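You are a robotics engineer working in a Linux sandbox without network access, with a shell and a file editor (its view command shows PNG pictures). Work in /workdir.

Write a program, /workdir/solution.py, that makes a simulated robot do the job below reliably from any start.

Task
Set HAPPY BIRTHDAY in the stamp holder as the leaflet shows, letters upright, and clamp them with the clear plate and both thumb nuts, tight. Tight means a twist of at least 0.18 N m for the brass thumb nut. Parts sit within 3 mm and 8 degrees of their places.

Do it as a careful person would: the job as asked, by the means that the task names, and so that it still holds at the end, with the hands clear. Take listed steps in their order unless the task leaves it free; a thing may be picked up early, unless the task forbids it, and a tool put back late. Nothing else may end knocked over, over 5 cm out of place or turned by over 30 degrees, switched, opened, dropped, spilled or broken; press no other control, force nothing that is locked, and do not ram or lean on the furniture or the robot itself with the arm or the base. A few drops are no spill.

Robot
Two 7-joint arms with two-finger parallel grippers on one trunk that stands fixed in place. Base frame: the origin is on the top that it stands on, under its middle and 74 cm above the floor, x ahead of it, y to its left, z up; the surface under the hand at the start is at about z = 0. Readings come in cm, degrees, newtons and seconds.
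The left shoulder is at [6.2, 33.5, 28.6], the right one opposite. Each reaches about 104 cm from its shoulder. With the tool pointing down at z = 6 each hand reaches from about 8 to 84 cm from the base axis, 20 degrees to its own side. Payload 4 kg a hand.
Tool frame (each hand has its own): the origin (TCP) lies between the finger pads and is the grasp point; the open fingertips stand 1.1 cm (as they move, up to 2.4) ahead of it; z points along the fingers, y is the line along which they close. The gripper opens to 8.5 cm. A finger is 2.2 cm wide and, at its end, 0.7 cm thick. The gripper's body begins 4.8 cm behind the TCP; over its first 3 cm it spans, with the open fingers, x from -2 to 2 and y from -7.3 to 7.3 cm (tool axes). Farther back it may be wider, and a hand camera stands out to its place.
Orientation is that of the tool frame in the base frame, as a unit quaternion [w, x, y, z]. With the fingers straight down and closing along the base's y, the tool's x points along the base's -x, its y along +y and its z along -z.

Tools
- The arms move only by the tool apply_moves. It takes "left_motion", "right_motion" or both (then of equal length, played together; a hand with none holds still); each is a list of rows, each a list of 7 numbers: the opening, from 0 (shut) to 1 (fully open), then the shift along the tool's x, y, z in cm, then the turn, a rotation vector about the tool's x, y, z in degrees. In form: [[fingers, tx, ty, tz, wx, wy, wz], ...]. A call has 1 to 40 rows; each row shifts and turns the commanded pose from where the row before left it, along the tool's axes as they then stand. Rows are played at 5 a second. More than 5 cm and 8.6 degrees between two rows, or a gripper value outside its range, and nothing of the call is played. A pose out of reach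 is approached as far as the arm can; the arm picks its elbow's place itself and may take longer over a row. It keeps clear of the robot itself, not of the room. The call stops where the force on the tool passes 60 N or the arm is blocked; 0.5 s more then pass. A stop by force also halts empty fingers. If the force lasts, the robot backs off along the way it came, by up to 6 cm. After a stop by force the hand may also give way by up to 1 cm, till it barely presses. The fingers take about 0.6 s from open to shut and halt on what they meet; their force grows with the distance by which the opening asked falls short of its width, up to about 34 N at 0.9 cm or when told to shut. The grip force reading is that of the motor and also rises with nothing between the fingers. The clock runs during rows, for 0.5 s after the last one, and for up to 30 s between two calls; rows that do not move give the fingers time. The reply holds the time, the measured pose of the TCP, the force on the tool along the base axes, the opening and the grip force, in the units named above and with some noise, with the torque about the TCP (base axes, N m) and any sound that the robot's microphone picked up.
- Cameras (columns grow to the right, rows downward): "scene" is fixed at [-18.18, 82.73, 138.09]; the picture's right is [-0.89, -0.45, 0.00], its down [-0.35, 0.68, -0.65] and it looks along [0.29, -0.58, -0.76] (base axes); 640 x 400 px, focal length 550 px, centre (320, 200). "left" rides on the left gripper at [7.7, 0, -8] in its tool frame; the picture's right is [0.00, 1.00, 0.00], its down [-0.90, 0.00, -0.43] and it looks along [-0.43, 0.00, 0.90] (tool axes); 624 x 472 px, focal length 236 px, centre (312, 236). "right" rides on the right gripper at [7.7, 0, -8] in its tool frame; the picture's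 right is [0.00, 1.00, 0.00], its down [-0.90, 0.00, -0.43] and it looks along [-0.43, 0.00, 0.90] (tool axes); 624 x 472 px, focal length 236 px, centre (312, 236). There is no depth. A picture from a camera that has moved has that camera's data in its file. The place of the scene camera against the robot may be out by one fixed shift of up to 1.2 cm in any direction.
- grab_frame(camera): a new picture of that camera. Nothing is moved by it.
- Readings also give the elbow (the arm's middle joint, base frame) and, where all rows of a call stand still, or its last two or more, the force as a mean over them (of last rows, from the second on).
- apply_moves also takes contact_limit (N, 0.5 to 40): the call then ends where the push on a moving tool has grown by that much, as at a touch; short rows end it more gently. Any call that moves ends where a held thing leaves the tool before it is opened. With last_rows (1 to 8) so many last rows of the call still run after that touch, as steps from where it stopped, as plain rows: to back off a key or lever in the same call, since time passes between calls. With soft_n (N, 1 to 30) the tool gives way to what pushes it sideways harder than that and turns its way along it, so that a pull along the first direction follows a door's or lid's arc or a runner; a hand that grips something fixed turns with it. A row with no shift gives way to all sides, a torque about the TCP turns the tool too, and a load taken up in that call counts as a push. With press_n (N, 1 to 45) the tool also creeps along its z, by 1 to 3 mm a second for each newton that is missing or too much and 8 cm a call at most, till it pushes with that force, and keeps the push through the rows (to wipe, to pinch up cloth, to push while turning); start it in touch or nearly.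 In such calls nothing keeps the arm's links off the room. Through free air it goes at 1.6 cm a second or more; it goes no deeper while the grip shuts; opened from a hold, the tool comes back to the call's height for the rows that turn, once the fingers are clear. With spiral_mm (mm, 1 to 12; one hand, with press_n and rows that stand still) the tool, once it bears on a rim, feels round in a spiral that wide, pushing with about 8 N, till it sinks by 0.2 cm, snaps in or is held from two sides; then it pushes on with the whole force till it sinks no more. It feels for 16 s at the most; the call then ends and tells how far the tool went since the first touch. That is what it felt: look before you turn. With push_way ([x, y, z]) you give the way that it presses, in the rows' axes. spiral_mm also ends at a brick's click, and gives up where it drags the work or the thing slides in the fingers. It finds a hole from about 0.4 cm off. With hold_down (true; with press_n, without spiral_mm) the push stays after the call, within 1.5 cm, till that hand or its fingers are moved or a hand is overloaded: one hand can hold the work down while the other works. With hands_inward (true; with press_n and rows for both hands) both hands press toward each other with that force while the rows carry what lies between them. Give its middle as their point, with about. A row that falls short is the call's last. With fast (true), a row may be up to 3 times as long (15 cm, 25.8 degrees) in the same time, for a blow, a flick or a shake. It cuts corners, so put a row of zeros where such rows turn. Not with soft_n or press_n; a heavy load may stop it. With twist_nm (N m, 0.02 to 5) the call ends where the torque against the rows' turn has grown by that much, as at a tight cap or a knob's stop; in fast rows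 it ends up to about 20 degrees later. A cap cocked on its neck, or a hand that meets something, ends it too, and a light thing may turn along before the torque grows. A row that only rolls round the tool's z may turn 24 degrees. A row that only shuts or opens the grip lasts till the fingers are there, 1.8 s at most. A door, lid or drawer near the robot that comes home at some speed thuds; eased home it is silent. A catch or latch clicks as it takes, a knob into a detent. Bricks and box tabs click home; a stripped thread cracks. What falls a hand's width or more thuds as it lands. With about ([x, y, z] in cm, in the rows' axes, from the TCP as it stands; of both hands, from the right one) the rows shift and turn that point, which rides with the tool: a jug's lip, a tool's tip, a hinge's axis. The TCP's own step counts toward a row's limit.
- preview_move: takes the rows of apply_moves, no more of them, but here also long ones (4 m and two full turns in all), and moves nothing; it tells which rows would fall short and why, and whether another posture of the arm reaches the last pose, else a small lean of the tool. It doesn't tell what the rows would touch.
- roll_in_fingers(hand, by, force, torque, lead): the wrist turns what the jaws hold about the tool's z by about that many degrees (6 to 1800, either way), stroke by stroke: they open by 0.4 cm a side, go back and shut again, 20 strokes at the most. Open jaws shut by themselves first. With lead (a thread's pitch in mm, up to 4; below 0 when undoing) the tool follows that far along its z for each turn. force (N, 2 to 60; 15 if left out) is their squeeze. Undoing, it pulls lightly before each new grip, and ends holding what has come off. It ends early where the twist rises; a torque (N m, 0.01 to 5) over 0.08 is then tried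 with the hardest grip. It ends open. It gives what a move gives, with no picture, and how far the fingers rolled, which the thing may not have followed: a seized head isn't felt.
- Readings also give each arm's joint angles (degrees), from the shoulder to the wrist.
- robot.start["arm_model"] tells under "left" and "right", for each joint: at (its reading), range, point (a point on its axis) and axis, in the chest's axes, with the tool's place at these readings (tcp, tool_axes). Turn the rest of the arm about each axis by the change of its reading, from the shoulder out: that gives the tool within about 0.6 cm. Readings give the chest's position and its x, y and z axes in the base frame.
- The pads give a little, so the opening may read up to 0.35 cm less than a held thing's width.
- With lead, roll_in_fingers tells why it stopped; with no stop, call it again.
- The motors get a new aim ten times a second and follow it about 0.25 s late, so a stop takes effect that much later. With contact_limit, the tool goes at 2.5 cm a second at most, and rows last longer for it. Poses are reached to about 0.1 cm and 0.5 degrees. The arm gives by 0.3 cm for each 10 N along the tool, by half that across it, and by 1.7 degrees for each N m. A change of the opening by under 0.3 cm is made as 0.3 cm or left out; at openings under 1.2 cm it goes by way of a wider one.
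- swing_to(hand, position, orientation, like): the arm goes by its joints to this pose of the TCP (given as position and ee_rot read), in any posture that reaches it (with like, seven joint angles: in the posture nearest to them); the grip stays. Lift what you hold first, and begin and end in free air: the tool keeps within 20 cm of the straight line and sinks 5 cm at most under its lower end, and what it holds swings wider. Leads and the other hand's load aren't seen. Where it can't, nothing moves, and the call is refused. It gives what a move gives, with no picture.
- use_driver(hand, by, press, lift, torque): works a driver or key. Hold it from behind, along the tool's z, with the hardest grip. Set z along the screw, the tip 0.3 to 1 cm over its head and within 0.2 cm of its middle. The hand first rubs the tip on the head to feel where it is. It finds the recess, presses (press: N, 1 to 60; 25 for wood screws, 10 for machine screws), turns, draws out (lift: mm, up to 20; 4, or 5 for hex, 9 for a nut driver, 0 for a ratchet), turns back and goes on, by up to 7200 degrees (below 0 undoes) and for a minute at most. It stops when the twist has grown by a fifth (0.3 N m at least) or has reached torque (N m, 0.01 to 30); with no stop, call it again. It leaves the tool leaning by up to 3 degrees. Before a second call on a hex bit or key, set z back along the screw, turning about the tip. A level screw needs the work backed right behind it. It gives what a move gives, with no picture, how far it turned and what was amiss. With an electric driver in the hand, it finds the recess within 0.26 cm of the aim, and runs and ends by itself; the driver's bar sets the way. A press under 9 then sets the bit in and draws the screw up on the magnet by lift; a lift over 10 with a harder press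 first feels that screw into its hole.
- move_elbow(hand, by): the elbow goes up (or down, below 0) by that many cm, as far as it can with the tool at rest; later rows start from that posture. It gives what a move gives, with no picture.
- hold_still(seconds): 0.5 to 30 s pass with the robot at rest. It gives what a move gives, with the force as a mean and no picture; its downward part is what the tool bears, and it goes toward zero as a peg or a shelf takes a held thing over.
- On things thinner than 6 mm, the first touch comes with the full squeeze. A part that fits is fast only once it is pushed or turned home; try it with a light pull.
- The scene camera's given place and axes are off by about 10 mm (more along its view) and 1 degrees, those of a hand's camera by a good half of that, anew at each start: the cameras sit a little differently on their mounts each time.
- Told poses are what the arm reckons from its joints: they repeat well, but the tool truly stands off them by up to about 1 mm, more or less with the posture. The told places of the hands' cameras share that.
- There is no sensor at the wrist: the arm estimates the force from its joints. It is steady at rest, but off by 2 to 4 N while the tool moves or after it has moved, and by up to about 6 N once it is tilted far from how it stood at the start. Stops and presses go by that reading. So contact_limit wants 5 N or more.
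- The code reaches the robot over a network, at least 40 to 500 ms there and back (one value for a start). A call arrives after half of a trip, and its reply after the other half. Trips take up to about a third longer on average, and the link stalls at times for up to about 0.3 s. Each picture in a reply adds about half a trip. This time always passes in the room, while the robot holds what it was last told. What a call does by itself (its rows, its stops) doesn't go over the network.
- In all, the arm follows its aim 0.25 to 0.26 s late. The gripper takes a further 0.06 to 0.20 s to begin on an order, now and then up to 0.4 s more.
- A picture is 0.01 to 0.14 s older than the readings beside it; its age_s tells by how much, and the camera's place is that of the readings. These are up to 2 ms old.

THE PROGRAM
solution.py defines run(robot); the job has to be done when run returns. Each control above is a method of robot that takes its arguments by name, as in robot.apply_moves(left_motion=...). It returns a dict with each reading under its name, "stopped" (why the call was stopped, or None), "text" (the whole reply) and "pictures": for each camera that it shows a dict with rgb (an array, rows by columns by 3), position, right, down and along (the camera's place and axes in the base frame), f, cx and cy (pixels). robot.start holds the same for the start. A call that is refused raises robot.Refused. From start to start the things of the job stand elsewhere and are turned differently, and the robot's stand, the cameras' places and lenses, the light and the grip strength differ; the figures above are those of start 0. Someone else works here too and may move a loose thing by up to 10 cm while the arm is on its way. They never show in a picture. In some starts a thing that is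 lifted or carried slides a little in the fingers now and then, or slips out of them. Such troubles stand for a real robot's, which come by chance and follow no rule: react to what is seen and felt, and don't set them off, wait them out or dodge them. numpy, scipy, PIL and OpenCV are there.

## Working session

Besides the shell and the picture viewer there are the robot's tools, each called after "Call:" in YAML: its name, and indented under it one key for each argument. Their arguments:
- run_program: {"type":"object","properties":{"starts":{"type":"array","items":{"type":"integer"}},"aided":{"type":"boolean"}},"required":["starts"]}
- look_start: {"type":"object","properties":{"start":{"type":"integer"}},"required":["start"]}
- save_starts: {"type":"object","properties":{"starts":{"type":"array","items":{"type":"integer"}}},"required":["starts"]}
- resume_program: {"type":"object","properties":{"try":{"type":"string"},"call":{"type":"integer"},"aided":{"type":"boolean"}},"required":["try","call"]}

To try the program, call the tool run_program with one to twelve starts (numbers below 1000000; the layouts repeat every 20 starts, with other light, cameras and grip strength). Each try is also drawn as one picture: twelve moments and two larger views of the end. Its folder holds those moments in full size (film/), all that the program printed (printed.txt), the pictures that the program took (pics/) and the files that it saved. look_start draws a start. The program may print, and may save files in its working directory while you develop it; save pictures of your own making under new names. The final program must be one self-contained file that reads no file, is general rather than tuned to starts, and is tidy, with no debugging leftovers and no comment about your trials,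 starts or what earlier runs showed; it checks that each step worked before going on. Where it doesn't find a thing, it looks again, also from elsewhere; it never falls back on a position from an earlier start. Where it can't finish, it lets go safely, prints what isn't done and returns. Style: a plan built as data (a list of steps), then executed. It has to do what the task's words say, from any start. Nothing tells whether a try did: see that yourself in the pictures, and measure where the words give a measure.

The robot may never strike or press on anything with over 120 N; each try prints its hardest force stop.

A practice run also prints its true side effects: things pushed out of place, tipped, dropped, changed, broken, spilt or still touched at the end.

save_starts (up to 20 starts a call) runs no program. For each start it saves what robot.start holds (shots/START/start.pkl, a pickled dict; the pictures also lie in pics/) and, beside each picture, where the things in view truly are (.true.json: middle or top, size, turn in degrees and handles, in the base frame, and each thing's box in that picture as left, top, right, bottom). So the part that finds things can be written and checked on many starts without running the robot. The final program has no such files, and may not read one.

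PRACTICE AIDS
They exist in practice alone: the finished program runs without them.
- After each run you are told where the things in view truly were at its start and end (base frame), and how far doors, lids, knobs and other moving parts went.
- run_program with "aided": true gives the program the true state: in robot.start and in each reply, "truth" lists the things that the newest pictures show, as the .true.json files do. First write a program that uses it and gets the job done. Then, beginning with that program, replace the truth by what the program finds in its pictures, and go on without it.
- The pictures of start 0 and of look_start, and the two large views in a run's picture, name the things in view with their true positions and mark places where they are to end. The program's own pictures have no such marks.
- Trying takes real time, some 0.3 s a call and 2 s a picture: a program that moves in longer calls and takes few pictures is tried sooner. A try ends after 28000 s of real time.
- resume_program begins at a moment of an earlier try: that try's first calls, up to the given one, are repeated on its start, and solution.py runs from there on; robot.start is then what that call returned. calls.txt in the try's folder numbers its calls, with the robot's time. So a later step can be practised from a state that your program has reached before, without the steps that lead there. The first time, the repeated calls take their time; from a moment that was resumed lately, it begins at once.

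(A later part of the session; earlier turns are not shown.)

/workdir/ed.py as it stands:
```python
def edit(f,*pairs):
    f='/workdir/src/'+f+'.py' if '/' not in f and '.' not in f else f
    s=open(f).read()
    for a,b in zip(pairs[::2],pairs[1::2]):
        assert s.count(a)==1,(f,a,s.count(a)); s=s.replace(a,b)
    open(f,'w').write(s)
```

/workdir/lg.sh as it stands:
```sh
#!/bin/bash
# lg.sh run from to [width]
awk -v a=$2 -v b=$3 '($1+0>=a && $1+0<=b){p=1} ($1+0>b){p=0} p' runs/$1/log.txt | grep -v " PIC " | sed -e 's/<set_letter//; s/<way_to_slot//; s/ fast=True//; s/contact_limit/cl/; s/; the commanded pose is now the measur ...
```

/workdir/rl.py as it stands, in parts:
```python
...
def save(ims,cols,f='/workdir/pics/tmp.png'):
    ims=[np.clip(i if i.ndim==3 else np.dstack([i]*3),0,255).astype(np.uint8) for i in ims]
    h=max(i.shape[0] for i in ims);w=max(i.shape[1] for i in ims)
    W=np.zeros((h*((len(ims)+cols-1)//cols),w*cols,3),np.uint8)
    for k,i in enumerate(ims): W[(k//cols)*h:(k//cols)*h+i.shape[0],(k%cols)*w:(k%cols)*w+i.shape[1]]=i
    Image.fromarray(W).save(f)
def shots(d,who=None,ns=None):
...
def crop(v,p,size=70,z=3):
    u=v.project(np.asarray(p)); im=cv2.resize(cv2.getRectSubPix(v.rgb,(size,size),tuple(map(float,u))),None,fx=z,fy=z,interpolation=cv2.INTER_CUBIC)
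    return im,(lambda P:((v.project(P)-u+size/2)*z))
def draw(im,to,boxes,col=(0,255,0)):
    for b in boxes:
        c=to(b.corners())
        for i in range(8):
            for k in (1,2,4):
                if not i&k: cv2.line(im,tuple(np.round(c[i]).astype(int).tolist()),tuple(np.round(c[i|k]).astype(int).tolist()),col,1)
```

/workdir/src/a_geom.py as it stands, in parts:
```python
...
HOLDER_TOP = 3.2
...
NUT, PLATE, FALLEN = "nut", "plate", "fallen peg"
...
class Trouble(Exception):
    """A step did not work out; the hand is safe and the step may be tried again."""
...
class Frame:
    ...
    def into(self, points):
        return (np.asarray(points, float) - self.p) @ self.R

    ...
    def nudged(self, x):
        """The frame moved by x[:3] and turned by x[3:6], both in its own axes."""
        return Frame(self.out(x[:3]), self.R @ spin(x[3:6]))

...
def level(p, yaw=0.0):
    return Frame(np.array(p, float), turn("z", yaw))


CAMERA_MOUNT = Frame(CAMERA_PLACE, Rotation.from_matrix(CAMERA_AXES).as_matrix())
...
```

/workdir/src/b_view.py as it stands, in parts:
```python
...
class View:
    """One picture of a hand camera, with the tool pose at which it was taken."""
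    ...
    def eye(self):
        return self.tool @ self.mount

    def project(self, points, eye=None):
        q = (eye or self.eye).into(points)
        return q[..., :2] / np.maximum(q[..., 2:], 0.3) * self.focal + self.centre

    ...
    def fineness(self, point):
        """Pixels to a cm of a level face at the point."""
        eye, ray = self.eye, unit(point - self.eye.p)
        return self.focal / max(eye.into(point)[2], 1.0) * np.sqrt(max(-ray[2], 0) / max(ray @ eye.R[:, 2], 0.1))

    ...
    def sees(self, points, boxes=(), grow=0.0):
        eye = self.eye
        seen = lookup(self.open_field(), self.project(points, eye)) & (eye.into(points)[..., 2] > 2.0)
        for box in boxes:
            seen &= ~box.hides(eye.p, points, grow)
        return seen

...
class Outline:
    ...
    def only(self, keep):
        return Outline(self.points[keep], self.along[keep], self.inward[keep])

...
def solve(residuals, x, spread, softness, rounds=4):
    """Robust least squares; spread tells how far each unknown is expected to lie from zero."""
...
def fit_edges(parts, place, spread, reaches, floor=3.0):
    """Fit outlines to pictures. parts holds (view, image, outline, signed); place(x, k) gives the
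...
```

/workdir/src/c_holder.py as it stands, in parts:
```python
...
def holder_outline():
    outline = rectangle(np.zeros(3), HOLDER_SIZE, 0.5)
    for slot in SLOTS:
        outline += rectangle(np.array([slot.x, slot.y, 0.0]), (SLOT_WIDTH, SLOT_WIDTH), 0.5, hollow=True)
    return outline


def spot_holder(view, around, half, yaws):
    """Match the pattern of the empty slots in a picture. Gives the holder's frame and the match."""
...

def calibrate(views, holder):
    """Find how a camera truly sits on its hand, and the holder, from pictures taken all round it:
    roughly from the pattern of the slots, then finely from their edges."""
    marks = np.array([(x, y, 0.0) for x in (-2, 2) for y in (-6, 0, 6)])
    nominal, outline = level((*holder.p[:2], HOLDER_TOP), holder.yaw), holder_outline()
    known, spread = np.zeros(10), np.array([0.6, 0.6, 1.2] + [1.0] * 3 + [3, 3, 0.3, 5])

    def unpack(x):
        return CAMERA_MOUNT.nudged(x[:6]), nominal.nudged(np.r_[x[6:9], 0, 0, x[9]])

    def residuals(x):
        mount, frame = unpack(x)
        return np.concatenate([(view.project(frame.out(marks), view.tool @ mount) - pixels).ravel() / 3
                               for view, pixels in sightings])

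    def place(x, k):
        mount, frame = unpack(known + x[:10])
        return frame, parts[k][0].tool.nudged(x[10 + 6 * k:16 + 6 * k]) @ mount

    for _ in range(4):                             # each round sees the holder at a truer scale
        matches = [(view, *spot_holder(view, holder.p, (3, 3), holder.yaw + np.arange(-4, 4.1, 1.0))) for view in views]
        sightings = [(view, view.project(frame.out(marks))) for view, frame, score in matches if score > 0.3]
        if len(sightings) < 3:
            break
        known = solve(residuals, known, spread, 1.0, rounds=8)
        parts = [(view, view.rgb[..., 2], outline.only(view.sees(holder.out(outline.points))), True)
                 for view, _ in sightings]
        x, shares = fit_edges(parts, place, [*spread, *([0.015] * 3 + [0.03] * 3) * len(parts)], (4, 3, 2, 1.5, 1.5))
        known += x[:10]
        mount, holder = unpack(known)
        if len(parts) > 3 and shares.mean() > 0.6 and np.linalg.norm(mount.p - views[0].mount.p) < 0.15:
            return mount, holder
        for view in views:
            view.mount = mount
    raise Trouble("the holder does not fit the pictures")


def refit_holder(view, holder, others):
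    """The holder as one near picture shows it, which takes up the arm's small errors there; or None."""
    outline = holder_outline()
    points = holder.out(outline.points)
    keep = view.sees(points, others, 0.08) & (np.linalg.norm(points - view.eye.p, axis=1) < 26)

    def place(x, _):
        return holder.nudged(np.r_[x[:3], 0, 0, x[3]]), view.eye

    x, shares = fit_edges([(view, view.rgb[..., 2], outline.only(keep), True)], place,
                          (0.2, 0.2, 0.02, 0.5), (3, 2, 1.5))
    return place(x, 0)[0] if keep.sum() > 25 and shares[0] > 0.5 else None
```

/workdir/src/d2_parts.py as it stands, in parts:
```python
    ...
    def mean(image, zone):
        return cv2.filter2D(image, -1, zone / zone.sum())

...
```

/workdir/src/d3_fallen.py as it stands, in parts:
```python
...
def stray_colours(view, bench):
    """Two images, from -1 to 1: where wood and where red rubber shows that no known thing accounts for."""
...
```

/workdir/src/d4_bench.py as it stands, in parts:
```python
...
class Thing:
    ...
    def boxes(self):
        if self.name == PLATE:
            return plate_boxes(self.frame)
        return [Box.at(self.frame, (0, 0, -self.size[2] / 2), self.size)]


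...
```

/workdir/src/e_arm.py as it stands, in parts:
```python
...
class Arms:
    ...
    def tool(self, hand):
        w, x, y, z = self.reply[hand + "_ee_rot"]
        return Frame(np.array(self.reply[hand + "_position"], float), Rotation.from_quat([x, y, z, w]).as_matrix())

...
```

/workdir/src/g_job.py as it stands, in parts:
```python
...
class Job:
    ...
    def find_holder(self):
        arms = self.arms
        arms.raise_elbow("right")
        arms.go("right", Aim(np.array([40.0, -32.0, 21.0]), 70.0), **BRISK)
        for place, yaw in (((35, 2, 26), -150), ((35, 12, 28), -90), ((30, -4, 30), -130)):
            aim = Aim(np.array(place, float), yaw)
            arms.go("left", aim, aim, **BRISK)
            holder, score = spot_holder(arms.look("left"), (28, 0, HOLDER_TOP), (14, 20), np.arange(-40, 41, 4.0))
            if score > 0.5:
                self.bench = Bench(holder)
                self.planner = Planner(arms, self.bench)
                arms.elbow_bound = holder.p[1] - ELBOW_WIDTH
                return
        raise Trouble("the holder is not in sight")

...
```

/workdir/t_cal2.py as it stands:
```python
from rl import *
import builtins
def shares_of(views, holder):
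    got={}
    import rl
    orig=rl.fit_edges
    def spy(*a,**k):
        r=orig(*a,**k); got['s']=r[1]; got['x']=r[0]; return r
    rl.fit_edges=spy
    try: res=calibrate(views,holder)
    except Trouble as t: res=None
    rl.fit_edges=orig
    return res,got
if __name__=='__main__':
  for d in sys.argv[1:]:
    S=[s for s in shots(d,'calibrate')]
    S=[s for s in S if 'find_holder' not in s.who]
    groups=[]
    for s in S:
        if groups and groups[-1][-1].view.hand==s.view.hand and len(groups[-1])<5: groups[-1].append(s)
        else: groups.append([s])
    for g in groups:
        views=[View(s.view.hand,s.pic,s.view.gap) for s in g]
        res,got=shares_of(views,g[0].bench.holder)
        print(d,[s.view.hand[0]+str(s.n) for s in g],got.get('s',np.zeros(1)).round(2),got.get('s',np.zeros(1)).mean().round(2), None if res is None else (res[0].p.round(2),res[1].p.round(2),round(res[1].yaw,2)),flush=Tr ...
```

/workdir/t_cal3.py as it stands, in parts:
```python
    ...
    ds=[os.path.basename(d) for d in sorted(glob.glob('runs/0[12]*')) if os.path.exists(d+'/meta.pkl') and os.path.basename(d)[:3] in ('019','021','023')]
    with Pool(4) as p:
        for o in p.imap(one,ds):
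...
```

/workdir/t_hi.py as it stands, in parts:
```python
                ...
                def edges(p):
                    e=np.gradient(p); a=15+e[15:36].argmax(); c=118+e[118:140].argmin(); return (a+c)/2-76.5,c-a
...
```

```bash
cd /workdir && cat > t_cal4.py <<'EOF'
from t_cal2 import *
import rl
M0=rl.CAMERA_MOUNT
for d in ['019_start3000','019_start3003','021_start4010']:
    S=[s for s in shots(d,'calibrate') if 'find_holder' not in s.who and s.view.hand=='left'][:5]
    views=[View(s.view.hand,s.pic,s.view.gap) for s in S]
    res,got=shares_of(views,S[0].bench.holder); H=res[1]
    for dz in (-3,-2,-1,0,1,1.5,2,2.5,3):
        out=[]
        for v in views:
            v.mount=res[0].nudged(np.r_[0,0,dz,0,0,0])
            f,sc=spot_holder(v,H.p,(3,3),H.yaw+np.arange(-4,4.1,1.0))
            out.append('%.2f(%.1f,%.1f)'%(sc,*H.into(f.p)[:2]))
        print(d,dz,*out)
EOF
python3 t_cal4.py
```

```text
019_start3000 -3 0.54(-0.8,-0.5) 0.48(-0.2,-0.5) 0.55(-0.2,-1.0) 0.51(1.2,-0.7) 0.52(0.7,0.7)
019_start3000 -2 0.67(-0.5,-0.2) 0.63(-0.2,-0.3) 0.68(-0.0,-0.7) 0.66(0.8,-0.5) 0.67(0.5,0.5)
019_start3000 -1 0.77(-0.3,-0.2) 0.78(-0.0,-0.2) 0.80(-0.0,-0.3) 0.78(0.3,-0.2) 0.77(0.2,0.3)
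019_start3000 0 0.81(0.0,0.0) 0.85(0.0,0.0) 0.85(0.0,0.0) 0.84(0.0,0.0) 0.79(0.0,0.2)
019_start3000 1 0.69(0.2,0.2) 0.71(0.0,0.0) 0.77(0.0,0.2) 0.75(-0.3,0.2) 0.67(-0.2,0.0)
019_start3000 1.5 0.59(0.2,0.2) 0.59(0.0,0.0) 0.70(0.0,0.3) 0.67(-0.5,0.3) 0.56(-0.3,0.0)
019_start3000 2 0.49(0.3,0.2) 0.47(0.0,0.0) 0.62(0.0,0.5) 0.58(-0.7,0.3) 0.45(-0.3,-0.2)
019_start3000 2.5 0.41(0.5,-0.8) 0.38(-0.0,-1.3) 0.53(0.0,0.5) 0.50(-0.8,0.5) 0.36(-0.3,-1.3)
019_start3000 3 0.36(0.5,-0.8) 0.31(-0.0,-1.3) 0.45(0.0,0.7) 0.43(-1.0,-0.7) 0.30(-0.3,-1.3)
019_start3003 -3 0.58(-0.7,-0.5) 0.50(-0.2,-0.5) 0.59(0.0,-1.0) 0.54(1.3,-0.7) 0.56(0.7,0.7)
019_start3003 -2 0.70(-0.5,-0.3) 0.65(0.0,-0.2) 0.71(0.0,-0.7) 0.68(0.8,-0.3) 0.70(0.5,0.5)
019_start3003 -1 0.78(-0.3,-0.2) 0.79(0.0,-0.2) 0.82(0.0,-0.3) 0.79(0.5,-0.2) 0.79(0.2,0.3)
019_start3003 0 0.81(0.0,0.0) 0.85(0.0,0.0) 0.85(0.0,0.0) 0.83(0.0,0.0) 0.79(-0.0,0.2)
019_start3003 1 0.68(0.2,0.2) 0.70(0.0,0.0) 0.76(-0.0,0.2) 0.73(-0.3,0.2) 0.66(-0.2,-0.0)
019_start3003 1.5 0.59(0.2,0.2) 0.59(0.0,0.0) 0.68(-0.0,0.3) 0.66(-0.5,0.2) 0.55(-0.2,-0.2)
019_start3003 2 0.50(0.3,0.2) 0.47(0.0,0.0) 0.60(-0.0,0.3) 0.57(-0.7,0.3) 0.45(-0.3,-0.2)
019_start3003 2.5 0.41(0.3,-0.2) 0.37(0.0,-1.3) 0.52(-0.0,0.5) 0.47(-0.8,0.3) 0.36(-0.3,-0.7)
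019_start3003 3 0.35(0.5,-0.7) 0.30(0.0,-1.3) 0.44(-0.0,0.5) 0.42(-1.0,-0.7) 0.30(-0.3,-1.5)
021_start4010 -3 0.59(-0.7,-0.5) 0.51(0.0,-0.5) 0.56(0.0,-1.2) 0.55(-0.0,0.2) 0.55(0.7,0.8)
021_start4010 -2 0.70(-0.5,-0.3) 0.66(0.0,-0.2) 0.68(0.0,-0.7) 0.69(-0.0,0.2) 0.69(0.3,0.7)
021_start4010 -1 0.78(-0.2,-0.2) 0.80(0.0,0.0) 0.79(0.0,-0.3) 0.78(-0.0,0.2) 0.78(0.2,0.3)
021_start4010 0 0.80(0.0,0.0) 0.85(0.0,0.0) 0.83(0.0,0.0) 0.78(0.0,0.0) 0.78(-0.0,0.2)
021_start4010 1 0.66(0.2,0.2) 0.68(0.0,0.0) 0.73(-0.0,0.2) 0.65(0.0,0.0) 0.63(-0.2,-0.0)
021_start4010 1.5 0.57(0.2,0.3) 0.56(0.0,0.0) 0.65(-0.0,0.3) 0.55(0.0,0.0) 0.53(-0.2,-0.0)
021_start4010 2 0.47(0.3,0.3) 0.44(-0.0,0.2) 0.57(-0.2,0.5) 0.44(-0.0,0.2) 0.43(-0.3,-0.2)
021_start4010 2.5 0.37(0.3,-0.8) 0.35(0.0,-1.3) 0.49(-0.2,0.7) 0.36(0.0,-1.5) 0.34(-0.3,-0.2)
021_start4010 3 0.32(0.5,-0.7) 0.28(0.0,-1.3) 0.41(-0.2,0.7) 0.29(0.0,-1.3) 0.29(-0.2,-1.5)
```

```bash
cd /workdir && python3 - <<'EOF'
from ed import edit
s=open('src/c_holder.py').read()
a=s.index("def calibrate(views, holder):"); b=s.index("def refit_holder")
new='''def calibrate(views, holder):
    """Find how a camera truly sits on its hand, and the holder, from pictures taken all round it:
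    first how far ahead it sits, then roughly from the pattern of the slots, then finely from their edges."""
    marks = np.array([(x, y, 0.0) for x in (-2, 2) for y in (-6, 0, 6)])
    nominal, outline = level((*holder.p[:2], HOLDER_TOP), holder.yaw), holder_outline()
    spread = np.array([0.6, 0.6, 1.2] + [1.0] * 3 + [3, 3, 0.3, 5])

    def unpack(x):
        return CAMERA_MOUNT.nudged(x[:6]), nominal.nudged(np.r_[x[6:9], 0, 0, x[9]])

    def matches(x):
        mount, frame = unpack(x)
        for view in views:
            view.mount = mount
            yield view, *spot_holder(view, frame.p, (3, 3), frame.yaw + np.arange(-4, 4.1, 1.0))

    def residuals(x):
        mount, frame = unpack(x)
        return np.concatenate([(view.project(frame.out(marks), view.tool @ mount) - pixels).ravel() / 3
                               for view, pixels in sightings])

    def place(x, k):
        mount, frame = unpack(known + x[:10])
        return frame, parts[k][0].tool.nudged(x[10 + 6 * k:16 + 6 * k]) @ mount

    known = max(np.outer(range(-2, 3), np.eye(10)[2]), key=lambda x: sum(score for _, _, score in matches(x)))
    for _ in range(2):
        sightings = [(view, view.project(frame.out(marks))) for view, frame, score in matches(known) if score > 0.3]
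        if len(sightings) < 4:
            raise Trouble("the holder is not seen from enough sides")
        known = solve(residuals, known, spread, 1.0, rounds=8)
        parts = [(view, view.rgb[..., 2], outline.only(view.sees(unpack(known)[1].out(outline.points))), True)
                 for view, _ in sightings]
        x, shares = fit_edges(parts, place, [*spread, *([0.015] * 3 + [0.03] * 3) * len(parts)], (4, 3, 2, 1.5, 1.5))
        known += x[:10]
    if shares.mean() < 0.6:
        raise Trouble("the holder's edges do not fit the pictures")
    return unpack(known)


'''
open('src/c_holder.py','w').write(s[:a]+new+s[b:])
edit('g_job','if score > 0.5:\n                self.bench','if score > 0.4:\n                self.bench')
EOF
sed -i "s/with Pool(4)/with Pool(2)/" t_cal3.py; OMP_NUM_THREADS=1 OPENBLAS_NUM_THREADS=1 timeout 575 python3 t_cal3.py
```

```text
019_start3000 l n5 0.98 err [-0.3 -0.1  0.2] | 0.98 d0.00 | 0.98 d0.00
019_start3000 r n5 0.96 err [0.2 0.2 0.3] | 0.96 d0.00 | 0.96 d0.00
019_start3001 l n4 0.96 err [-0.6 -0.   0.5] | 0.96 d0.00 | 0.96 d0.00
019_start3001 r n5 0.96 err [-0.2 -0.1  0.5] | 0.96 d0.00 | 0.96 d0.00
019_start3003 l n5 0.98 err [0.4 0.3 0.2] | 0.98 d0.00 | 0.98 d0.00
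019_start3003 r n4 0.95 err [ 0.3  0.1 -0.3] | 0.95 d0.00 | 0.95 d0.00
019_start3006 l n5 0.96 err [-0.2  0.1 -0.2] | 0.96 d0.00 | 0.96 d0.00
019_start3006 r n5 0.95 err [0.3 0.1 0.6] | 0.95 d0.00 | 0.95 d0.00
019_start3009 l n5 0.97 err [0.3 0.1 0.4] | 0.97 d0.00 | 0.97 d0.00
019_start3009 r n5 0.94 err [ 0.   0.2 -0. ] | 0.94 d0.00 | 0.94 d0.00
019_start3011 l n5 0.98 err [-0.   0.5  0.2] | 0.98 d0.00 | 0.98 d0.00
019_start3011 r n5 0.95 err [ 0.1 -0.3 -0.8] | 0.95 d0.00 | 0.95 d0.00
019_start3017 l n5 0.97 err [ 0.4 -0.1 -1.3] | 0.97 d0.00 | 0.97 d0.00
019_start3017 r n5 0.94 err [ 0.3 -0.2  2. ] | 0.94 d0.00 | 0.94 d0.00
019_start3017 r n5 0.96 err [ 0.3 -0.3  2.1] | 0.96 d0.00 | 0.96 d0.00
019_start3019 l n5 0.97 err [ 0.2 -0.3  0.2] | 0.97 d0.00 | 0.97 d0.00
019_start3019 r n5 0.96 err [0.7 0.2 0.5] | 0.96 d0.00 | 0.96 d0.00
021_start4002 l n5 0.94 err [-0.1 -0.  -0.3] | 0.94 d0.00 | 0.94 d0.00
021_start4002 r n5 0.92 err [-0.4 -0.   0.3] | 0.92 d0.00 | 0.92 d0.00
021_start4004 l n5 0.96 err [-0.1  0.5 -0.2] | 0.96 d0.00 | 0.96 d0.00
021_start4004 r n5 0.94 err [0.4 0.2 0.1] | 0.94 d0.00 | 0.94 d0.00
021_start4005 l n5 0.96 err [-0.5 -0.3 -0.2] | 0.96 d0.00 | 0.96 d0.00
021_start4005 r n5 0.94 err [ 0.3  0.  -0.2] | 0.94 d0.00 | 0.94 d0.00
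021_start4007 l n5 0.96 err [-0.1 -0.3  0.8] | 0.96 d0.00 | 0.96 d0.00
021_start4007 r n5 0.91 err [ 0.5 -0.8  0.8] | 0.91 d0.00 | 0.91 d0.00
021_start4008 l n5 0.97 err [-0.5  0.1  1.5] | 0.97 d0.00 | 0.97 d0.00
021_start4008 r n5 0.96 err [ 0.1 -0.1 -0.1] | 0.96 d0.01 | 0.96 d0.00
021_start4010 l n5 0.95 err [0.8 0.4 0.6] | 0.95 d0.00 | 0.95 d0.00
021_start4010 r n5 0.92 err [-0.4 -0.7  0.1] | 0.92 d0.01 | 0.92 d0.00
021_start4012 l n5 0.96 err [ 0.3 -0.1  0.5] | 0.96 d0.00 | 0.96 d0.00
021_start4012 r n5 0.93 err [-0.3 -0.2  0.2] | 0.93 d0.00 | 0.93 d0.00
021_start4013 l n5 0.97 err [ 0.2 -0.4  1. ] | 0.97 d0.00 | 0.97 d0.00
021_start4013 r n5 0.94 err [-0.1 -0.1 -0. ] | 0.94 d0.00 | 0.94 d0.00
021_start4014 l n5 0.97 err [ 0.5 -0.3  0.3] | 0.97 d0.00 | 0.97 d0.00
021_start4014 r n5 0.94 err [-0.4  0.   0.5] | 0.94 d0.00 | 0.94 d0.00
021_start4015 l n5 0.98 err [ 0.  -0.   0.1] | 0.98 d0.00 | 0.98 d0.00
021_start4015 r n5 0.96 err [ 0.3 -0.4 -0.2] | 0.96 d0.00 | 0.96 d0.00
021_start4016 l n5 0.97 err [ 0.4 -0.1 -0.7] | 0.97 d0.00 | 0.97 d0.00
021_start4016 r n5 0.94 err [ 0.1  0.3 -0.3] | 0.94 d0.00 | 0.94 d0.00
021_start4018 l n5 0.93 err [ 0.1  0.3 -0.8] | 0.93 d0.00 | 0.93 d0.00
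021_start4018 r n5 0.93 err [-0.2 -0.1 -0. ] | 0.93 d0.00 | 0.93 d0.00
023_start6002 l n5 0.96 err [-0.  -0.2  0. ] | 0.96 d0.00 | 0.96 d0.00
023_start6002 r n5 0.95 err [ 0.  -0.6  1.8] | 0.95 d0.00 | 0.95 d0.00
023_start6002 r n5 0.95 err [ 0.  -0.6  1.7] | 0.95 d0.00 | 0.95 d0.00
023_start6002 r n5 0.96 err [ 0.  -0.6  1.8] | 0.96 d0.00 | 0.96 d0.00
023_start6003 l n5 0.97 err [ 0.6 -0.1  0.5] | 0.97 d0.00 | 0.97 d0.00
023_start6003 r n4 0.96 err [-0.1 -0.1 -0.5] | 0.96 d0.00 | 0.96 d0.00
023_start6004 l n5 0.97 err [0.5 0.2 0.5] | 0.97 d0.00 | 0.97 d0.00
023_start6004 r n5 0.94 err [-0.   0.5 -0.2] | 0.94 d0.00 | 0.94 d0.00
023_start6007 l n5 0.97 err [ 0.6  0.1 -0.1] | 0.97 d0.00 | 0.97 d0.00
023_start6007 r n5 0.96 err [ 0.5  0.1 -0.9] | 0.96 d0.00 | 0.96 d0.00
023_start6008 l n5 0.97 err [-0.2  0.3 -0.2] | 0.97 d0.00 | 0.97 d0.00
023_start6008 r n5 0.92 err [ 0.9 -0.   1.1] | 0.92 d0.00 | 0.92 d0.00
023_start6010 l n5 0.96 err [0.5 0.3 0.3] | 0.96 d0.00 | 0.96 d0.00
023_start6010 r n5 0.93 err [ 0.6  0.  -1.1] | 0.93 d0.00 | 0.93 d0.00
023_start6012 l n5 0.96 err [-0.2  0.   0.5] | 0.96 d0.00 | 0.96 d0.00
023_start6012 r n5 0.95 err [ 0.6  0.3 -0.3] | 0.95 d0.00 | 0.95 d0.00
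023_start6016 l n5 0.96 err [-0.3 -0.4 -1.2] | 0.96 d0.00 | 0.96 d0.00
023_start6016 r n5 0.94 err [ 0.4  0.5 -0.8] | 0.94 d0.00 | 0.94 d0.00
```

```bash
cd /workdir && python3 - <<'EOF'
from ed import edit
edit('c_holder','if len(sightings) < 4:','if len(sightings) < 3:')
EOF
cat > t_nut2.py <<'EOF'
from rl import *
ims=[]
for d,lo in (('023_start6002',547),('023_start6008',762)):
    for s in shots(d):
        if s.n<lo or s.n>lo+30: continue
        for t in s.truth:
            if 'nut' in t['name'] and t['tilt']>20 and s.view.sees(np.array([t['centre']]))[0] and s.view.fineness(np.array(t['centre']))>9:
                im,to=crop(s.view,t['centre'],80,3)
                B=s.bench
                draw(im,to,[x.boxes[0] for x in B.loose if x.name==FALLEN],(255,0,255))
                draw(im,to,[x.boxes[0] for x in B.loose if x.name==NUT],(0,255,0))
                cv2.putText(im,f"{s.n} t{t['tilt']}",(3,14),0,0.5,(255,255,255),1)
                ims.append(im); print(d,s.n,s.who[:40],t)
save(ims[:20],5)
EOF
python3 t_nut2.py
```

```text
023_start6002 551 look<look<look_from<inspect<recover {'name': 'brass thumb nut', 'centre': [36.7, 15.9, 2.4], 'size': [2.8, 2.8, 1.7], 'yaw': -71.0, 'tilt': 180, 'foot_top_z': [1.5, 3.2]}
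023_start6002 551 look<look<look_from<inspect<recover {'name': 'brass thumb nut', 'centre': [32.6, 9.5, 2.4], 'size': [2.8, 2.8, 1.7], 'yaw': -146.0, 'tilt': 180, 'foot_top_z': [1.5, 3.2]}
023_start6002 554 look<look<look_from<inspect<recover {'name': 'brass thumb nut', 'centre': [36.7, 15.9, 2.4], 'size': [2.8, 2.8, 1.7], 'yaw': -71.0, 'tilt': 180, 'foot_top_z': [1.5, 3.2]}
023_start6002 554 look<look<look_from<inspect<recover {'name': 'brass thumb nut', 'centre': [32.6, 9.5, 2.4], 'size': [2.8, 2.8, 1.7], 'yaw': -146.0, 'tilt': 180, 'foot_top_z': [1.5, 3.2]}
023_start6002 557 look<look<look_from<inspect<recover {'name': 'brass thumb nut', 'centre': [36.7, 15.9, 2.4], 'size': [2.8, 2.8, 1.7], 'yaw': -71.0, 'tilt': 180, 'foot_top_z': [1.5, 3.2]}
023_start6002 557 look<look<look_from<inspect<recover {'name': 'brass thumb nut', 'centre': [32.6, 9.5, 2.4], 'size': [2.8, 2.8, 1.7], 'yaw': -146.0, 'tilt': 180, 'foot_top_z': [1.5, 3.2]}
023_start6002 563 look<look<look_from<survey<find<start_nu {'name': 'brass thumb nut', 'centre': [36.7, 15.9, 2.4], 'size': [2.8, 2.8, 1.7], 'yaw': -71.0, 'tilt': 180, 'foot_top_z': [1.5, 3.2]}
023_start6002 563 look<look<look_from<survey<find<start_nu {'name': 'brass thumb nut', 'centre': [32.6, 9.5, 2.4], 'size': [2.8, 2.8, 1.7], 'yaw': -146.0, 'tilt': 180, 'foot_top_z': [1.5, 3.2]}
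023_start6002 566 look<look<look_from<survey<find<start_nu {'name': 'brass thumb nut', 'centre': [36.7, 15.9, 2.4], 'size': [2.8, 2.8, 1.7], 'yaw': -71.0, 'tilt': 180, 'foot_top_z': [1.5, 3.2]}
023_start6002 566 look<look<look_from<survey<find<start_nu {'name': 'brass thumb nut', 'centre': [32.6, 9.5, 2.4], 'size': [2.8, 2.8, 1.7], 'yaw': -146.0, 'tilt': 180, 'foot_top_z': [1.5, 3.2]}
023_start6008 766 look<look<look_from<inspect<recover {'name': 'brass thumb nut', 'centre': [30.9, -10.1, 2.4], 'size': [2.8, 2.8, 1.7], 'yaw': 90.0, 'tilt': 180, 'foot_top_z': [1.5, 3.2]}
023_start6008 769 look<look<look_from<inspect<recover {'name': 'brass thumb nut', 'centre': [39.3, 10.5, 2.6], 'size': [2.8, 2.8, 1.7], 'yaw': 128.0, 'tilt': 47, 'foot_top_z': [0.7, 4.5]}
023_start6008 769 look<look<look_from<inspect<recover {'name': 'brass thumb nut', 'centre': [30.9, -10.1, 2.4], 'size': [2.8, 2.8, 1.7], 'yaw': 90.0, 'tilt': 180, 'foot_top_z': [1.5, 3.2]}
023_start6008 772 look<look<look_from<inspect<recover {'name': 'brass thumb nut', 'centre': [30.9, -10.1, 2.4], 'size': [2.8, 2.8, 1.7], 'yaw': 90.0, 'tilt': 180, 'foot_top_z': [1.5, 3.2]}
023_start6008 778 look<look<look_from<survey<find<start_nu {'name': 'brass thumb nut', 'centre': [39.3, 10.5, 2.6], 'size': [2.8, 2.8, 1.7], 'yaw': 128.0, 'tilt': 47, 'foot_top_z': [0.7, 4.5]}
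023_start6008 781 look<look<look_from<survey<find<start_nu {'name': 'brass thumb nut', 'centre': [39.3, 10.5, 2.6], 'size': [2.8, 2.8, 1.7], 'yaw': 128.0, 'tilt': 47, 'foot_top_z': [0.7, 4.5]}
023_start6008 791 look<look<look_from<survey<find<start_nu {'name': 'brass thumb nut', 'centre': [39.3, 10.5, 2.6], 'size': [2.8, 2.8, 1.7], 'yaw': 128.0, 'tilt': 47, 'foot_top_z': [0.7, 4.5]}
```

View /workdir/pics/tmp.png

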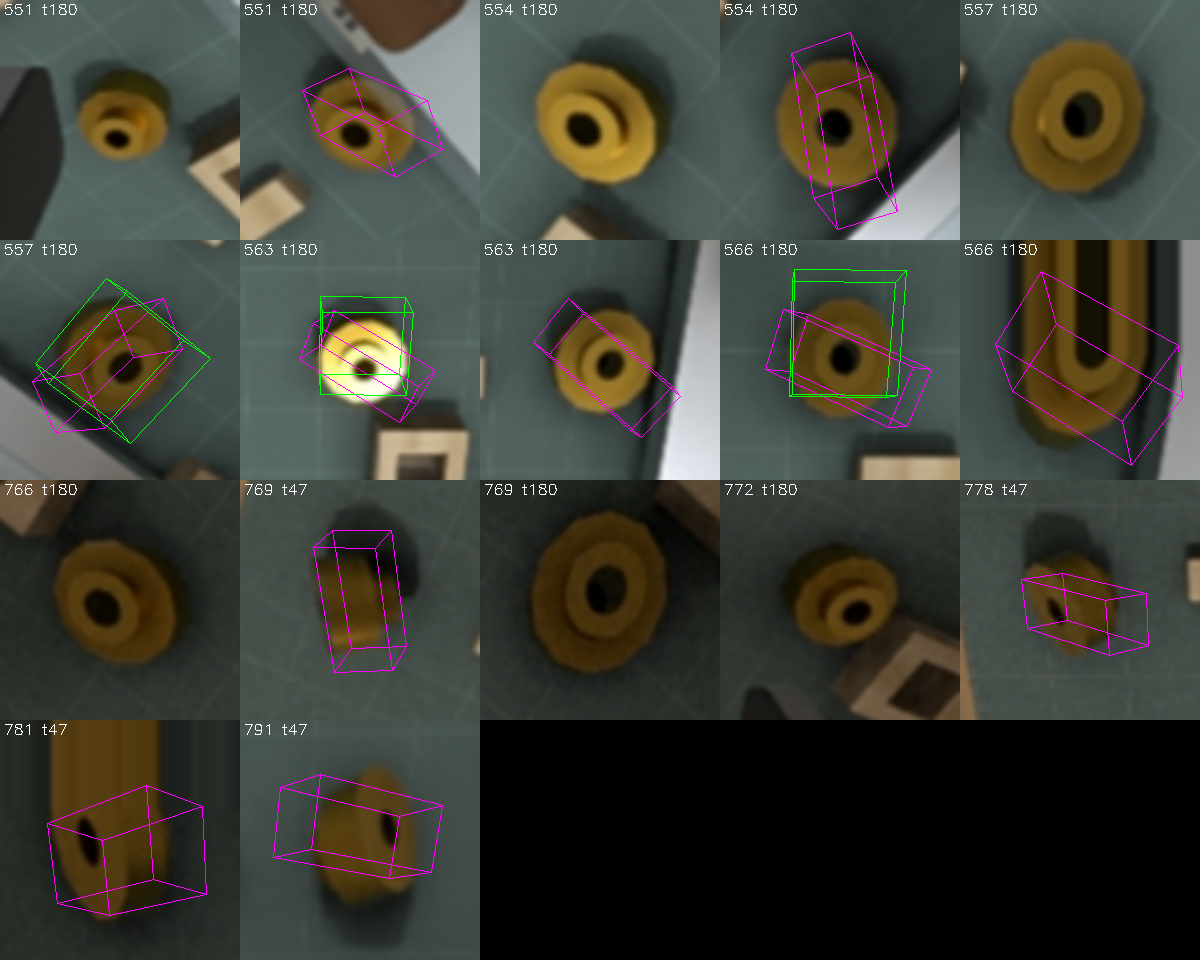

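```bash
cd /workdir && for r in 012 013 014 015 016 019 021 022; do echo "== $r: $(ls -d runs/${r}_* | wc -l) runs"; grep -H -i "slipped\|held thing" runs/${r}_*/printed.txt | cut -c1-220; done; cat runs/022_start5002/printed.txt; ls runs/022_start5002
```

```text
== 012: 8 runs
runs/012_start5/printed.txt:[204] set letter 12, A: the right hand did not get where it was sent: stopped in row 11 (right hand): the held thing left the tool; the commanded pose is now the measured one
== 013: 8 runs
runs/013_start9/printed.txt:[142] set letter 7, I: the left hand did not get where it was sent: stopped in row 10 (left hand): the held thing left the tool; the commanded pose is now the measured one
== 014: 1 runs
== 015: 8 runs
== 016: 10 runs
runs/016_start2008/printed.txt:[201] set letter 12, A: the right hand did not get where it was sent: stopped in row 11 (right hand): the held thing left the tool; the commanded pose is now the measured one
== 019: 8 runs
== 021: 12 runs
== 022: 12 runs
runs/022_start5002/printed.txt:run the left nut down onto the plate: the left hand did not get where it was sent: stopped in row 3 (left hand): the held thing left the tool; the commanded pose is now the measured one
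runs/022_start5002/printed.txt:run the right nut down onto the plate: the right hand did not get where it was sent: stopped in row 3 (right hand): the held thing left the tool; the commanded pose is now the measured one
runs/022_start5006/printed.txt:set letter 13, Y: the left hand did not get where it was sent: stopped in row 6 (left hand): the held thing left the tool; the commanded pose is now the measured one
runs/022_start5011/printed.txt:set letter 5, Y: the left hand did not get where it was sent: stopped in row 2 (left hand): the held thing left the tool; the commanded pose is now the measured one
runs/022_start5011/printed.txt:set letter 7, I: the left hand did not get where it was sent: stopped in row 7 (left hand): the held thing left the tool; the commanded pose is now the measured one
run the left nut down onto the plate: the left hand did not get where it was sent: stopped in row 3 (left hand): the held thing left the tool; the commanded pose is now the measured one
run the right nut down onto the plate: the right hand did not get where it was sent: stopped in row 3 (right hand): the held thing left the tool; the commanded pose is now the measured one
HAPPY BIRTHDAY is set and clamped.
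calls.txt
film
film.png
pics
printed.txt
solution.py
```

```bash
cd /workdir && tail -8 runs/023_start6012/printed.txt | cut -c1-200; tail -6 runs/023_start6004/printed.txt | cut -c1-250; cat > t_lost.py <<'EOF'
from rl import *
d,lo,name=sys.argv[1],int(sys.argv[2]),sys.argv[3]
ims=[]
for s in shots(d):
    if s.n<lo: continue
    for t in s.truth:
        if name in t['name'] and t['tilt']>20 and s.view.sees(np.array([t['centre']]))[0] and s.view.fineness(np.array(t['centre']))>6:
            im,to=crop(s.view,t['centre'],100,2)
            B=s.bench
            draw(im,to,[x.boxes[0] for x in B.loose if x.name==FALLEN],(255,0,255))
            w,r=stray_colours(s.view,B)
            u=s.view.project(np.array(t['centre']))
            m=cv2.resize(cv2.getRectSubPix(np.dstack([128+127*w,128+127*w-255*r,128+127*w-255*r]).astype(np.float32),(100,100),tuple(map(float,u))),None,fx=2,fy=2)
            cv2.putText(im,f"{s.n} {s.view.hand[0]} t{t['tilt']}",(3,14),0,0.5,(255,255,255),1)
            ims+= [im,m]; print(d,s.n,s.who[:60],t['centre'])
save(ims[:36],6)
EOF
python3 t_lost.py 023_start6012 303 'peg a'
```

```text
139 DROP B at [8, -14, 11] -> [('b', [1.2, -13.6, 2.3], 90)]
222 DROP I at [10, 18, 11] -> [('i', [13.4, 22.2, 3.5], 0)]
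303 DROP A at [-2, -6, 11] -> [('a', [-8.0, -13.5, 2.3], 90)]
[313] set letter 12, A: no A is in sight
lost
178 DROP T at [4, 5, 11] -> [('t', [5.7, 9.9, 2.4], 90), ('a', [5.0, 6.8, 3.2], 52)]
[187] set letter 9, T: no T is in sight
lostTraceback (most recent call last):
  File "/workdir/t_lost.py", line 16, in <module>
    save(ims[:36],6)
    ~~~~^^^^^^^^^^^^
  File "/workdir/rl.py", line 7, in save
    h=max(i.shape[0] for i in ims);w=max(i.shape[1] for i in ims)
ValueError: max() iterable argument is empty
```

```bash
cd /workdir && python3 - <<'EOF'
from rl import *
for s in shots('023_start6012'):
    if s.n>300: print([t['name'] for t in s.truth]); break
EOF
./lg.sh 023_start6012 300 420 170 | head -70
```

```text
['letter h peg', 'letter a peg', 'letter p peg', 'letter p peg', 'letter y peg', 'letter b peg', 'letter i peg', 'letter r peg', 'letter t peg', 'letter h peg', 'letter d peg', 'letter a peg', 'letter y peg', 'clamp plate', 'brass thumb nut', 'brass thumb nut']
300 t441.7 mv take left=3 cl=20 -> [49.63, 14.22, 8.14] y-27.7 l0.2 r-0.3 g1.51 F [-0.8, 0.2, 0.9] M-0.21  J 17 38 -10 98 8 44 -2
301 t445.0 mv travel<bring left=12 -> [30.03, -7.58, 13.94] y-89.7 l0.1 r0.2 g2.68 F [-1.1, 0.1, 1.5] M-0.11  J 42 35 -27 95 19 54 14
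302 t446.2 mv travel<bring left=1 -> [30.05, -7.56, 13.94] y-89.7 l0.1 r0.1 g0.00 F [-1.1, 0.1, 1.6] M-0.10  J 42 35 -27 95 19 54 14
303 DROP A at [-2, -6, 11] -> [('a', [-8.0, -13.5, 2.3], 90)]
!! [294] set letter 12, A the left hand did not get where it was sent: dev drop
-- trouble
304 t449.0 mv park<inspect<recover left=9 -> [48.65, 36.1, 16.13] y-70.2 l-0.1 r-0.2 g0.00 F [-1.3, -1.2, 1.5] M-0.11  J -19 27 -21 102 12 53 64
306 t451.7 mv travel<inspect<recover right=9 -> [30.01, -7.46, 11.95] y126.7 l0.1 r-0.1 g8.51 F [-0.5, 0.7, -0.6] M0.05  J 18 27 -38 119 25 42 55
309 t455.4 mv travel<inspect<recover right=12 -> [30.03, -7.63, 11.98] y46.9 l0.0 r0.0 g8.51 F [0.3, 1.6, -1.1] M0.04  J 33 23 -18 120 11 39 -11
312 t459.1 mv travel<inspect<recover right=12 -> [30.02, -7.66, 12.01] y-33.4 l-0.1 r-0.3 g8.51 F [0.0, -0.7, 0.3] M0.07  J 48 22 2 120 -1 38 -79
== set letter 12, A try 1 after call 313 cpu 23
315 t463.9 mv travel<survey<find right=17 -> [43.87, -3.97, 16.19] y90.0 l-0.2 r0.1 g8.51 F [0.2, 0.9, -0.4] M-0.02  J 19 34 -28 92 18 58 37
318 t466.1 mv travel<survey<find right=5 -> [43.98, -14.01, 16.2] y90.0 l-0.2 r0.1 g8.51 F [0.2, 0.3, -0.6] M-0.01  J 6 28 -29 103 16 53 48
321 t468.3 mv travel<survey<find right=5 -> [43.99, -23.97, 16.2] y90.0 l0.1 r-0.1 g8.51 F [1.1, 0.3, -1.4] M-0.02  J -8 24 -29 109 15 50 62
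324 t470.4 mv travel<survey<find right=5 -> [44.04, -33.95, 16.18] y89.8 l-0.0 r-0.2 g8.51 F [0.6, 0.1, 0.4] M0.04  J -23 23 -28 111 14 49 77
327 t472.5 mv travel<survey<find right=5 -> [44.07, -43.0, 16.18] y81.1 l-0.2 r0.0 g8.51 F [0.9, 0.5, -0.9] M0.07  J -33 24 -25 108 12 50 84
329 t474.3 mv park<survey<find right=4 -> [49.1, -39.9, 16.21] y69.9 l-0.1 r-0.1 g8.51 F [0.6, 1.0, -1.7] M0.00  J -24 28 -21 101 12 53 68
331 t476.7 mv travel<survey<find left=8 -> [43.94, 0.04, 16.16] y-89.9 l0.2 r0.0 g8.51 F [-0.8, -0.1, 0.2] M0.06  J 25 37 -26 87 18 61 34
334 t479.0 mv travel<survey<find left=5 -> [43.95, 10.07, 16.17] y-89.9 l0.1 r0.1 g8.51 F [-0.5, 0.1, 0.9] M-0.23  J 13 30 -27 99 16 55 44
337 t481.3 mv travel<survey<find left=5 -> [43.76, 20.0, 16.23] y-89.8 l-0.0 r0.2 g8.51 F [-0.5, 0.1, -0.4] M-0.17  J -1 25 -28 107 15 51 56
340 t483.4 mv travel<survey<find left=5 -> [43.73, 30.07, 16.18] y-89.8 l0.1 r0.1 g8.51 F [-0.1, -1.3, 0.3] M-0.27  J -16 23 -27 111 13 49 72
343 t485.5 mv travel<survey<find left=5 -> [43.64, 39.06, 16.17] y-86.7 l0.2 r0.1 g8.51 F [-0.4, -0.6, 0.1] M-0.08  J -28 22 -25 111 12 49 83
345 t487.3 mv park<survey<find left=4 -> [48.69, 36.02, 16.15] y-70.0 l-0.0 r0.2 g8.51 F [0.0, 1.6, 0.7] M0.06  J -18 27 -20 102 12 52 63
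347 t491.4 mv travel<survey<find right=16 -> [50.15, -45.88, 16.22] y-89.8 l0.1 r0.1 g8.51 F [1.1, 0.2, -0.8] M-0.10  J -2 30 21 97 -12 55 -62
350 t493.5 mv travel<survey<find right=5 -> [50.05, -34.94, 16.16] y-89.8 l0.1 r0.1 g8.51 F [0.9, -1.0, -1.4] M0.14  J 10 27 19 101 -11 53 -77
353 t495.6 mv travel<survey<find right=5 -> [50.02, -23.95, 16.18] y-83.1 l0.0 r-0.3 g8.51 F [0.5, -0.4, -1.4] M0.13  J 22 28 16 99 -9 55 -86
356 t497.8 mv travel<survey<find right=5 -> [49.96, -12.89, 16.23] y-70.2 l-0.1 r-0.2 g8.51 F [1.3, -0.2, -1.0] M-0.02  J 32 32 12 92 -7 57 -88
359 t500.0 mv travel<survey<find right=5 -> [49.91, -1.92, 16.2] y-59.6 l-0.1 r0.2 g8.51 F [0.2, 0.1, -1.0] M0.06  J 40 38 9 80 -6 62 -90
361 t504.5 mv park<survey<find right=17 -> [49.1, -39.93, 16.16] y70.0 l0.0 r-0.3 g8.51 F [0.0, 0.1, -1.2] M0.03  J -24 28 -22 101 13 53 68
363 t508.6 mv travel<survey<find left=16 -> [49.73, 42.08, 16.15] y90.1 l0.4 r0.2 g8.51 F [-0.5, 0.1, 1.4] M-0.07  J 2 28 20 99 -12 55 -67
366 t510.6 mv travel<survey<find left=5 -> [49.7, 31.09, 16.18] y90.2 l0.0 r0.0 g8.51 F [-1.2, 0.8, 1.3] M-0.05  J 16 27 19 102 -11 53 -82
369 t512.7 mv travel<survey<find left=5 -> [49.74, 20.07, 16.19] y77.9 l0.0 r0.0 g8.51 F [-0.6, -0.9, -0.4] M-0.12  J 27 29 15 98 -9 55 -86
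372 t514.9 mv travel<survey<find left=5 -> [49.82, 9.07, 16.23] y66.1 l0.1 r0.1 g8.51 F [-2.0, 0.6, 0.9] M-0.15  J 36 34 11 89 -7 59 -88
375 t517.1 mv travel<survey<find left=5 -> [49.86, -1.94, 16.18] y56.1 l0.1 r0.1 g8.51 F [-1.1, -0.7, 0.1] M-0.14  J 43 41 9 74 -6 66 -90
377 t521.6 mv park<survey<find left=17 -> [48.69, 36.09, 16.23] y-69.9 l-0.1 r-0.2 g8.51 F [-0.7, -0.4, 0.7] M-0.08  J -20 28 -22 102 12 53 63
379 t525.4 mv travel<survey<find right=15 -> [33.88, -1.96, 16.25] y-0.1 l0.2 r-0.0 g8.51 F [-0.2, 1.2, -0.2] M0.03  J 40 25 -10 104 6 51 -53
382 t527.9 mv travel<survey<find right=5 -> [33.97, -13.04, 16.21] y-0.1 l0.2 r-0.0 g8.51 F [-0.5, -0.5, -0.5] M0.11  J 28 17 -10 117 4 46 -39
385 t530.4 mv travel<survey<find right=6 -> [34.02, -23.97, 16.19] y-0.1 l0.2 r-0.0 g8.51 F [0.1, 0.2, -0.2] M0.04  J 12 11 -6 126 2 44 -19
388 t532.9 mv travel<survey<find right=6 -> [34.12, -35.02, 16.21] y0.0 l-0.1 r0.0 g8.51 F [0.7, 1.1, -1.8] M0.03  J -4 9 1 128 0 43 4
391 t535.2 mv travel<survey<find right=6 -> [34.18, -46.02, 16.1] y0.0 l-0.1 r0.0 g8.51 F [-0.7, 0.2, -0.7] M0.00  J -19 12 7 124 -2 44 28
393 t537.7 mv park<survey<find right=7 -> [49.1, -39.88, 16.22] y70.2 l-0.4 r-0.0 g8.51 F [-0.5, 0.0, -0.5] M0.12  J -17 27 -11 101 6 53 74
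395 t541.6 mv travel<survey<find left=15 -> [33.85, -2.03, 16.1] y-0.2 l-0.1 r0.0 g8.51 F [0.1, 0.7, 0.3] M-0.06  J 45 28 -9 99 5 53 -56
398 t543.8 mv travel<survey<find left=5 -> [33.82, 9.05, 16.2] y-0.2 l-0.2 r0.0 g8.51 F [-1.1, 0.1, 1.6] M-0.20  J 34 19 -8 114 4 47 -44
401 t546.1 mv travel<survey<find left=5 -> [33.69, 19.98, 16.26] y0.2 l-0.1 r0.2 g8.51 F [-0.1, 0.0, 0.8] M-0.27  J 20 12 -6 124 2 44 -28
404 t548.5 mv travel<survey<find left=6 -> [33.78, 31.02, 16.23] y0.2 l0.2 r-0.1 g8.51 F [-1.7, 0.0, 1.3] M-0.13  J 4 9 0 128 0 43 -4
407 t550.8 mv travel<survey<find left=6 -> [33.66, 41.98, 16.26] y0.2 l0.2 r-0.1 g8.51 F [-0.5, -0.8, 0.2] M-0.09  J -12 10 7 126 -2 44 20
!! [313] set letter 12, A no A is in sight
```

```bash
cd /workdir && sed -i "s/fineness(np.array(t\['centre'\]))>6/fineness(np.array(t['centre']))>3/" t_lost.py && python3 t_lost.py 023_start6012 303 'a peg'
```

```text
023_start6012 307 look<look<look_from<inspect<recover [24.0, -15.6, 2.3]
023_start6012 310 look<look<look_from<inspect<recover [24.0, -15.6, 2.3]
023_start6012 313 look<look<look_from<inspect<recover [24.0, -15.6, 2.3]
023_start6012 316 look<look<look_from<survey<find<way_to_slot<set_letter [24.0, -15.6, 2.3]
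023_start6012 319 look<look<look_from<survey<find<way_to_slot<set_letter [24.0, -15.6, 2.3]
023_start6012 322 look<look<look_from<survey<find<way_to_slot<set_letter [24.0, -15.6, 2.3]
023_start6012 354 look<look<look_from<survey<find<way_to_slot<set_letter [24.0, -15.6, 2.3]
023_start6012 357 look<look<look_from<survey<find<way_to_slot<set_letter [24.0, -15.6, 2.3]
023_start6012 360 look<look<look_from<survey<find<way_to_slot<set_letter [24.0, -15.6, 2.3]
023_start6012 373 look<look<look_from<survey<find<way_to_slot<set_letter [24.0, -15.6, 2.3]
023_start6012 376 look<look<look_from<survey<find<way_to_slot<set_letter [24.0, -15.6, 2.3]
023_start6012 380 look<look<look_from<survey<find<way_to_slot<set_letter [24.0, -15.6, 2.3]
023_start6012 383 look<look<look_from<survey<find<way_to_slot<set_letter [24.0, -15.6, 2.3]
023_start6012 386 look<look<look_from<survey<find<way_to_slot<set_letter [24.0, -15.6, 2.3]
023_start6012 389 look<look<look_from<survey<find<way_to_slot<set_letter [24.0, -15.6, 2.3]
023_start6012 392 look<look<look_from<survey<find<way_to_slot<set_letter [24.0, -15.6, 2.3]
023_start6012 399 look<look<look_from<survey<find<way_to_slot<set_letter [24.0, -15.6, 2.3]
```

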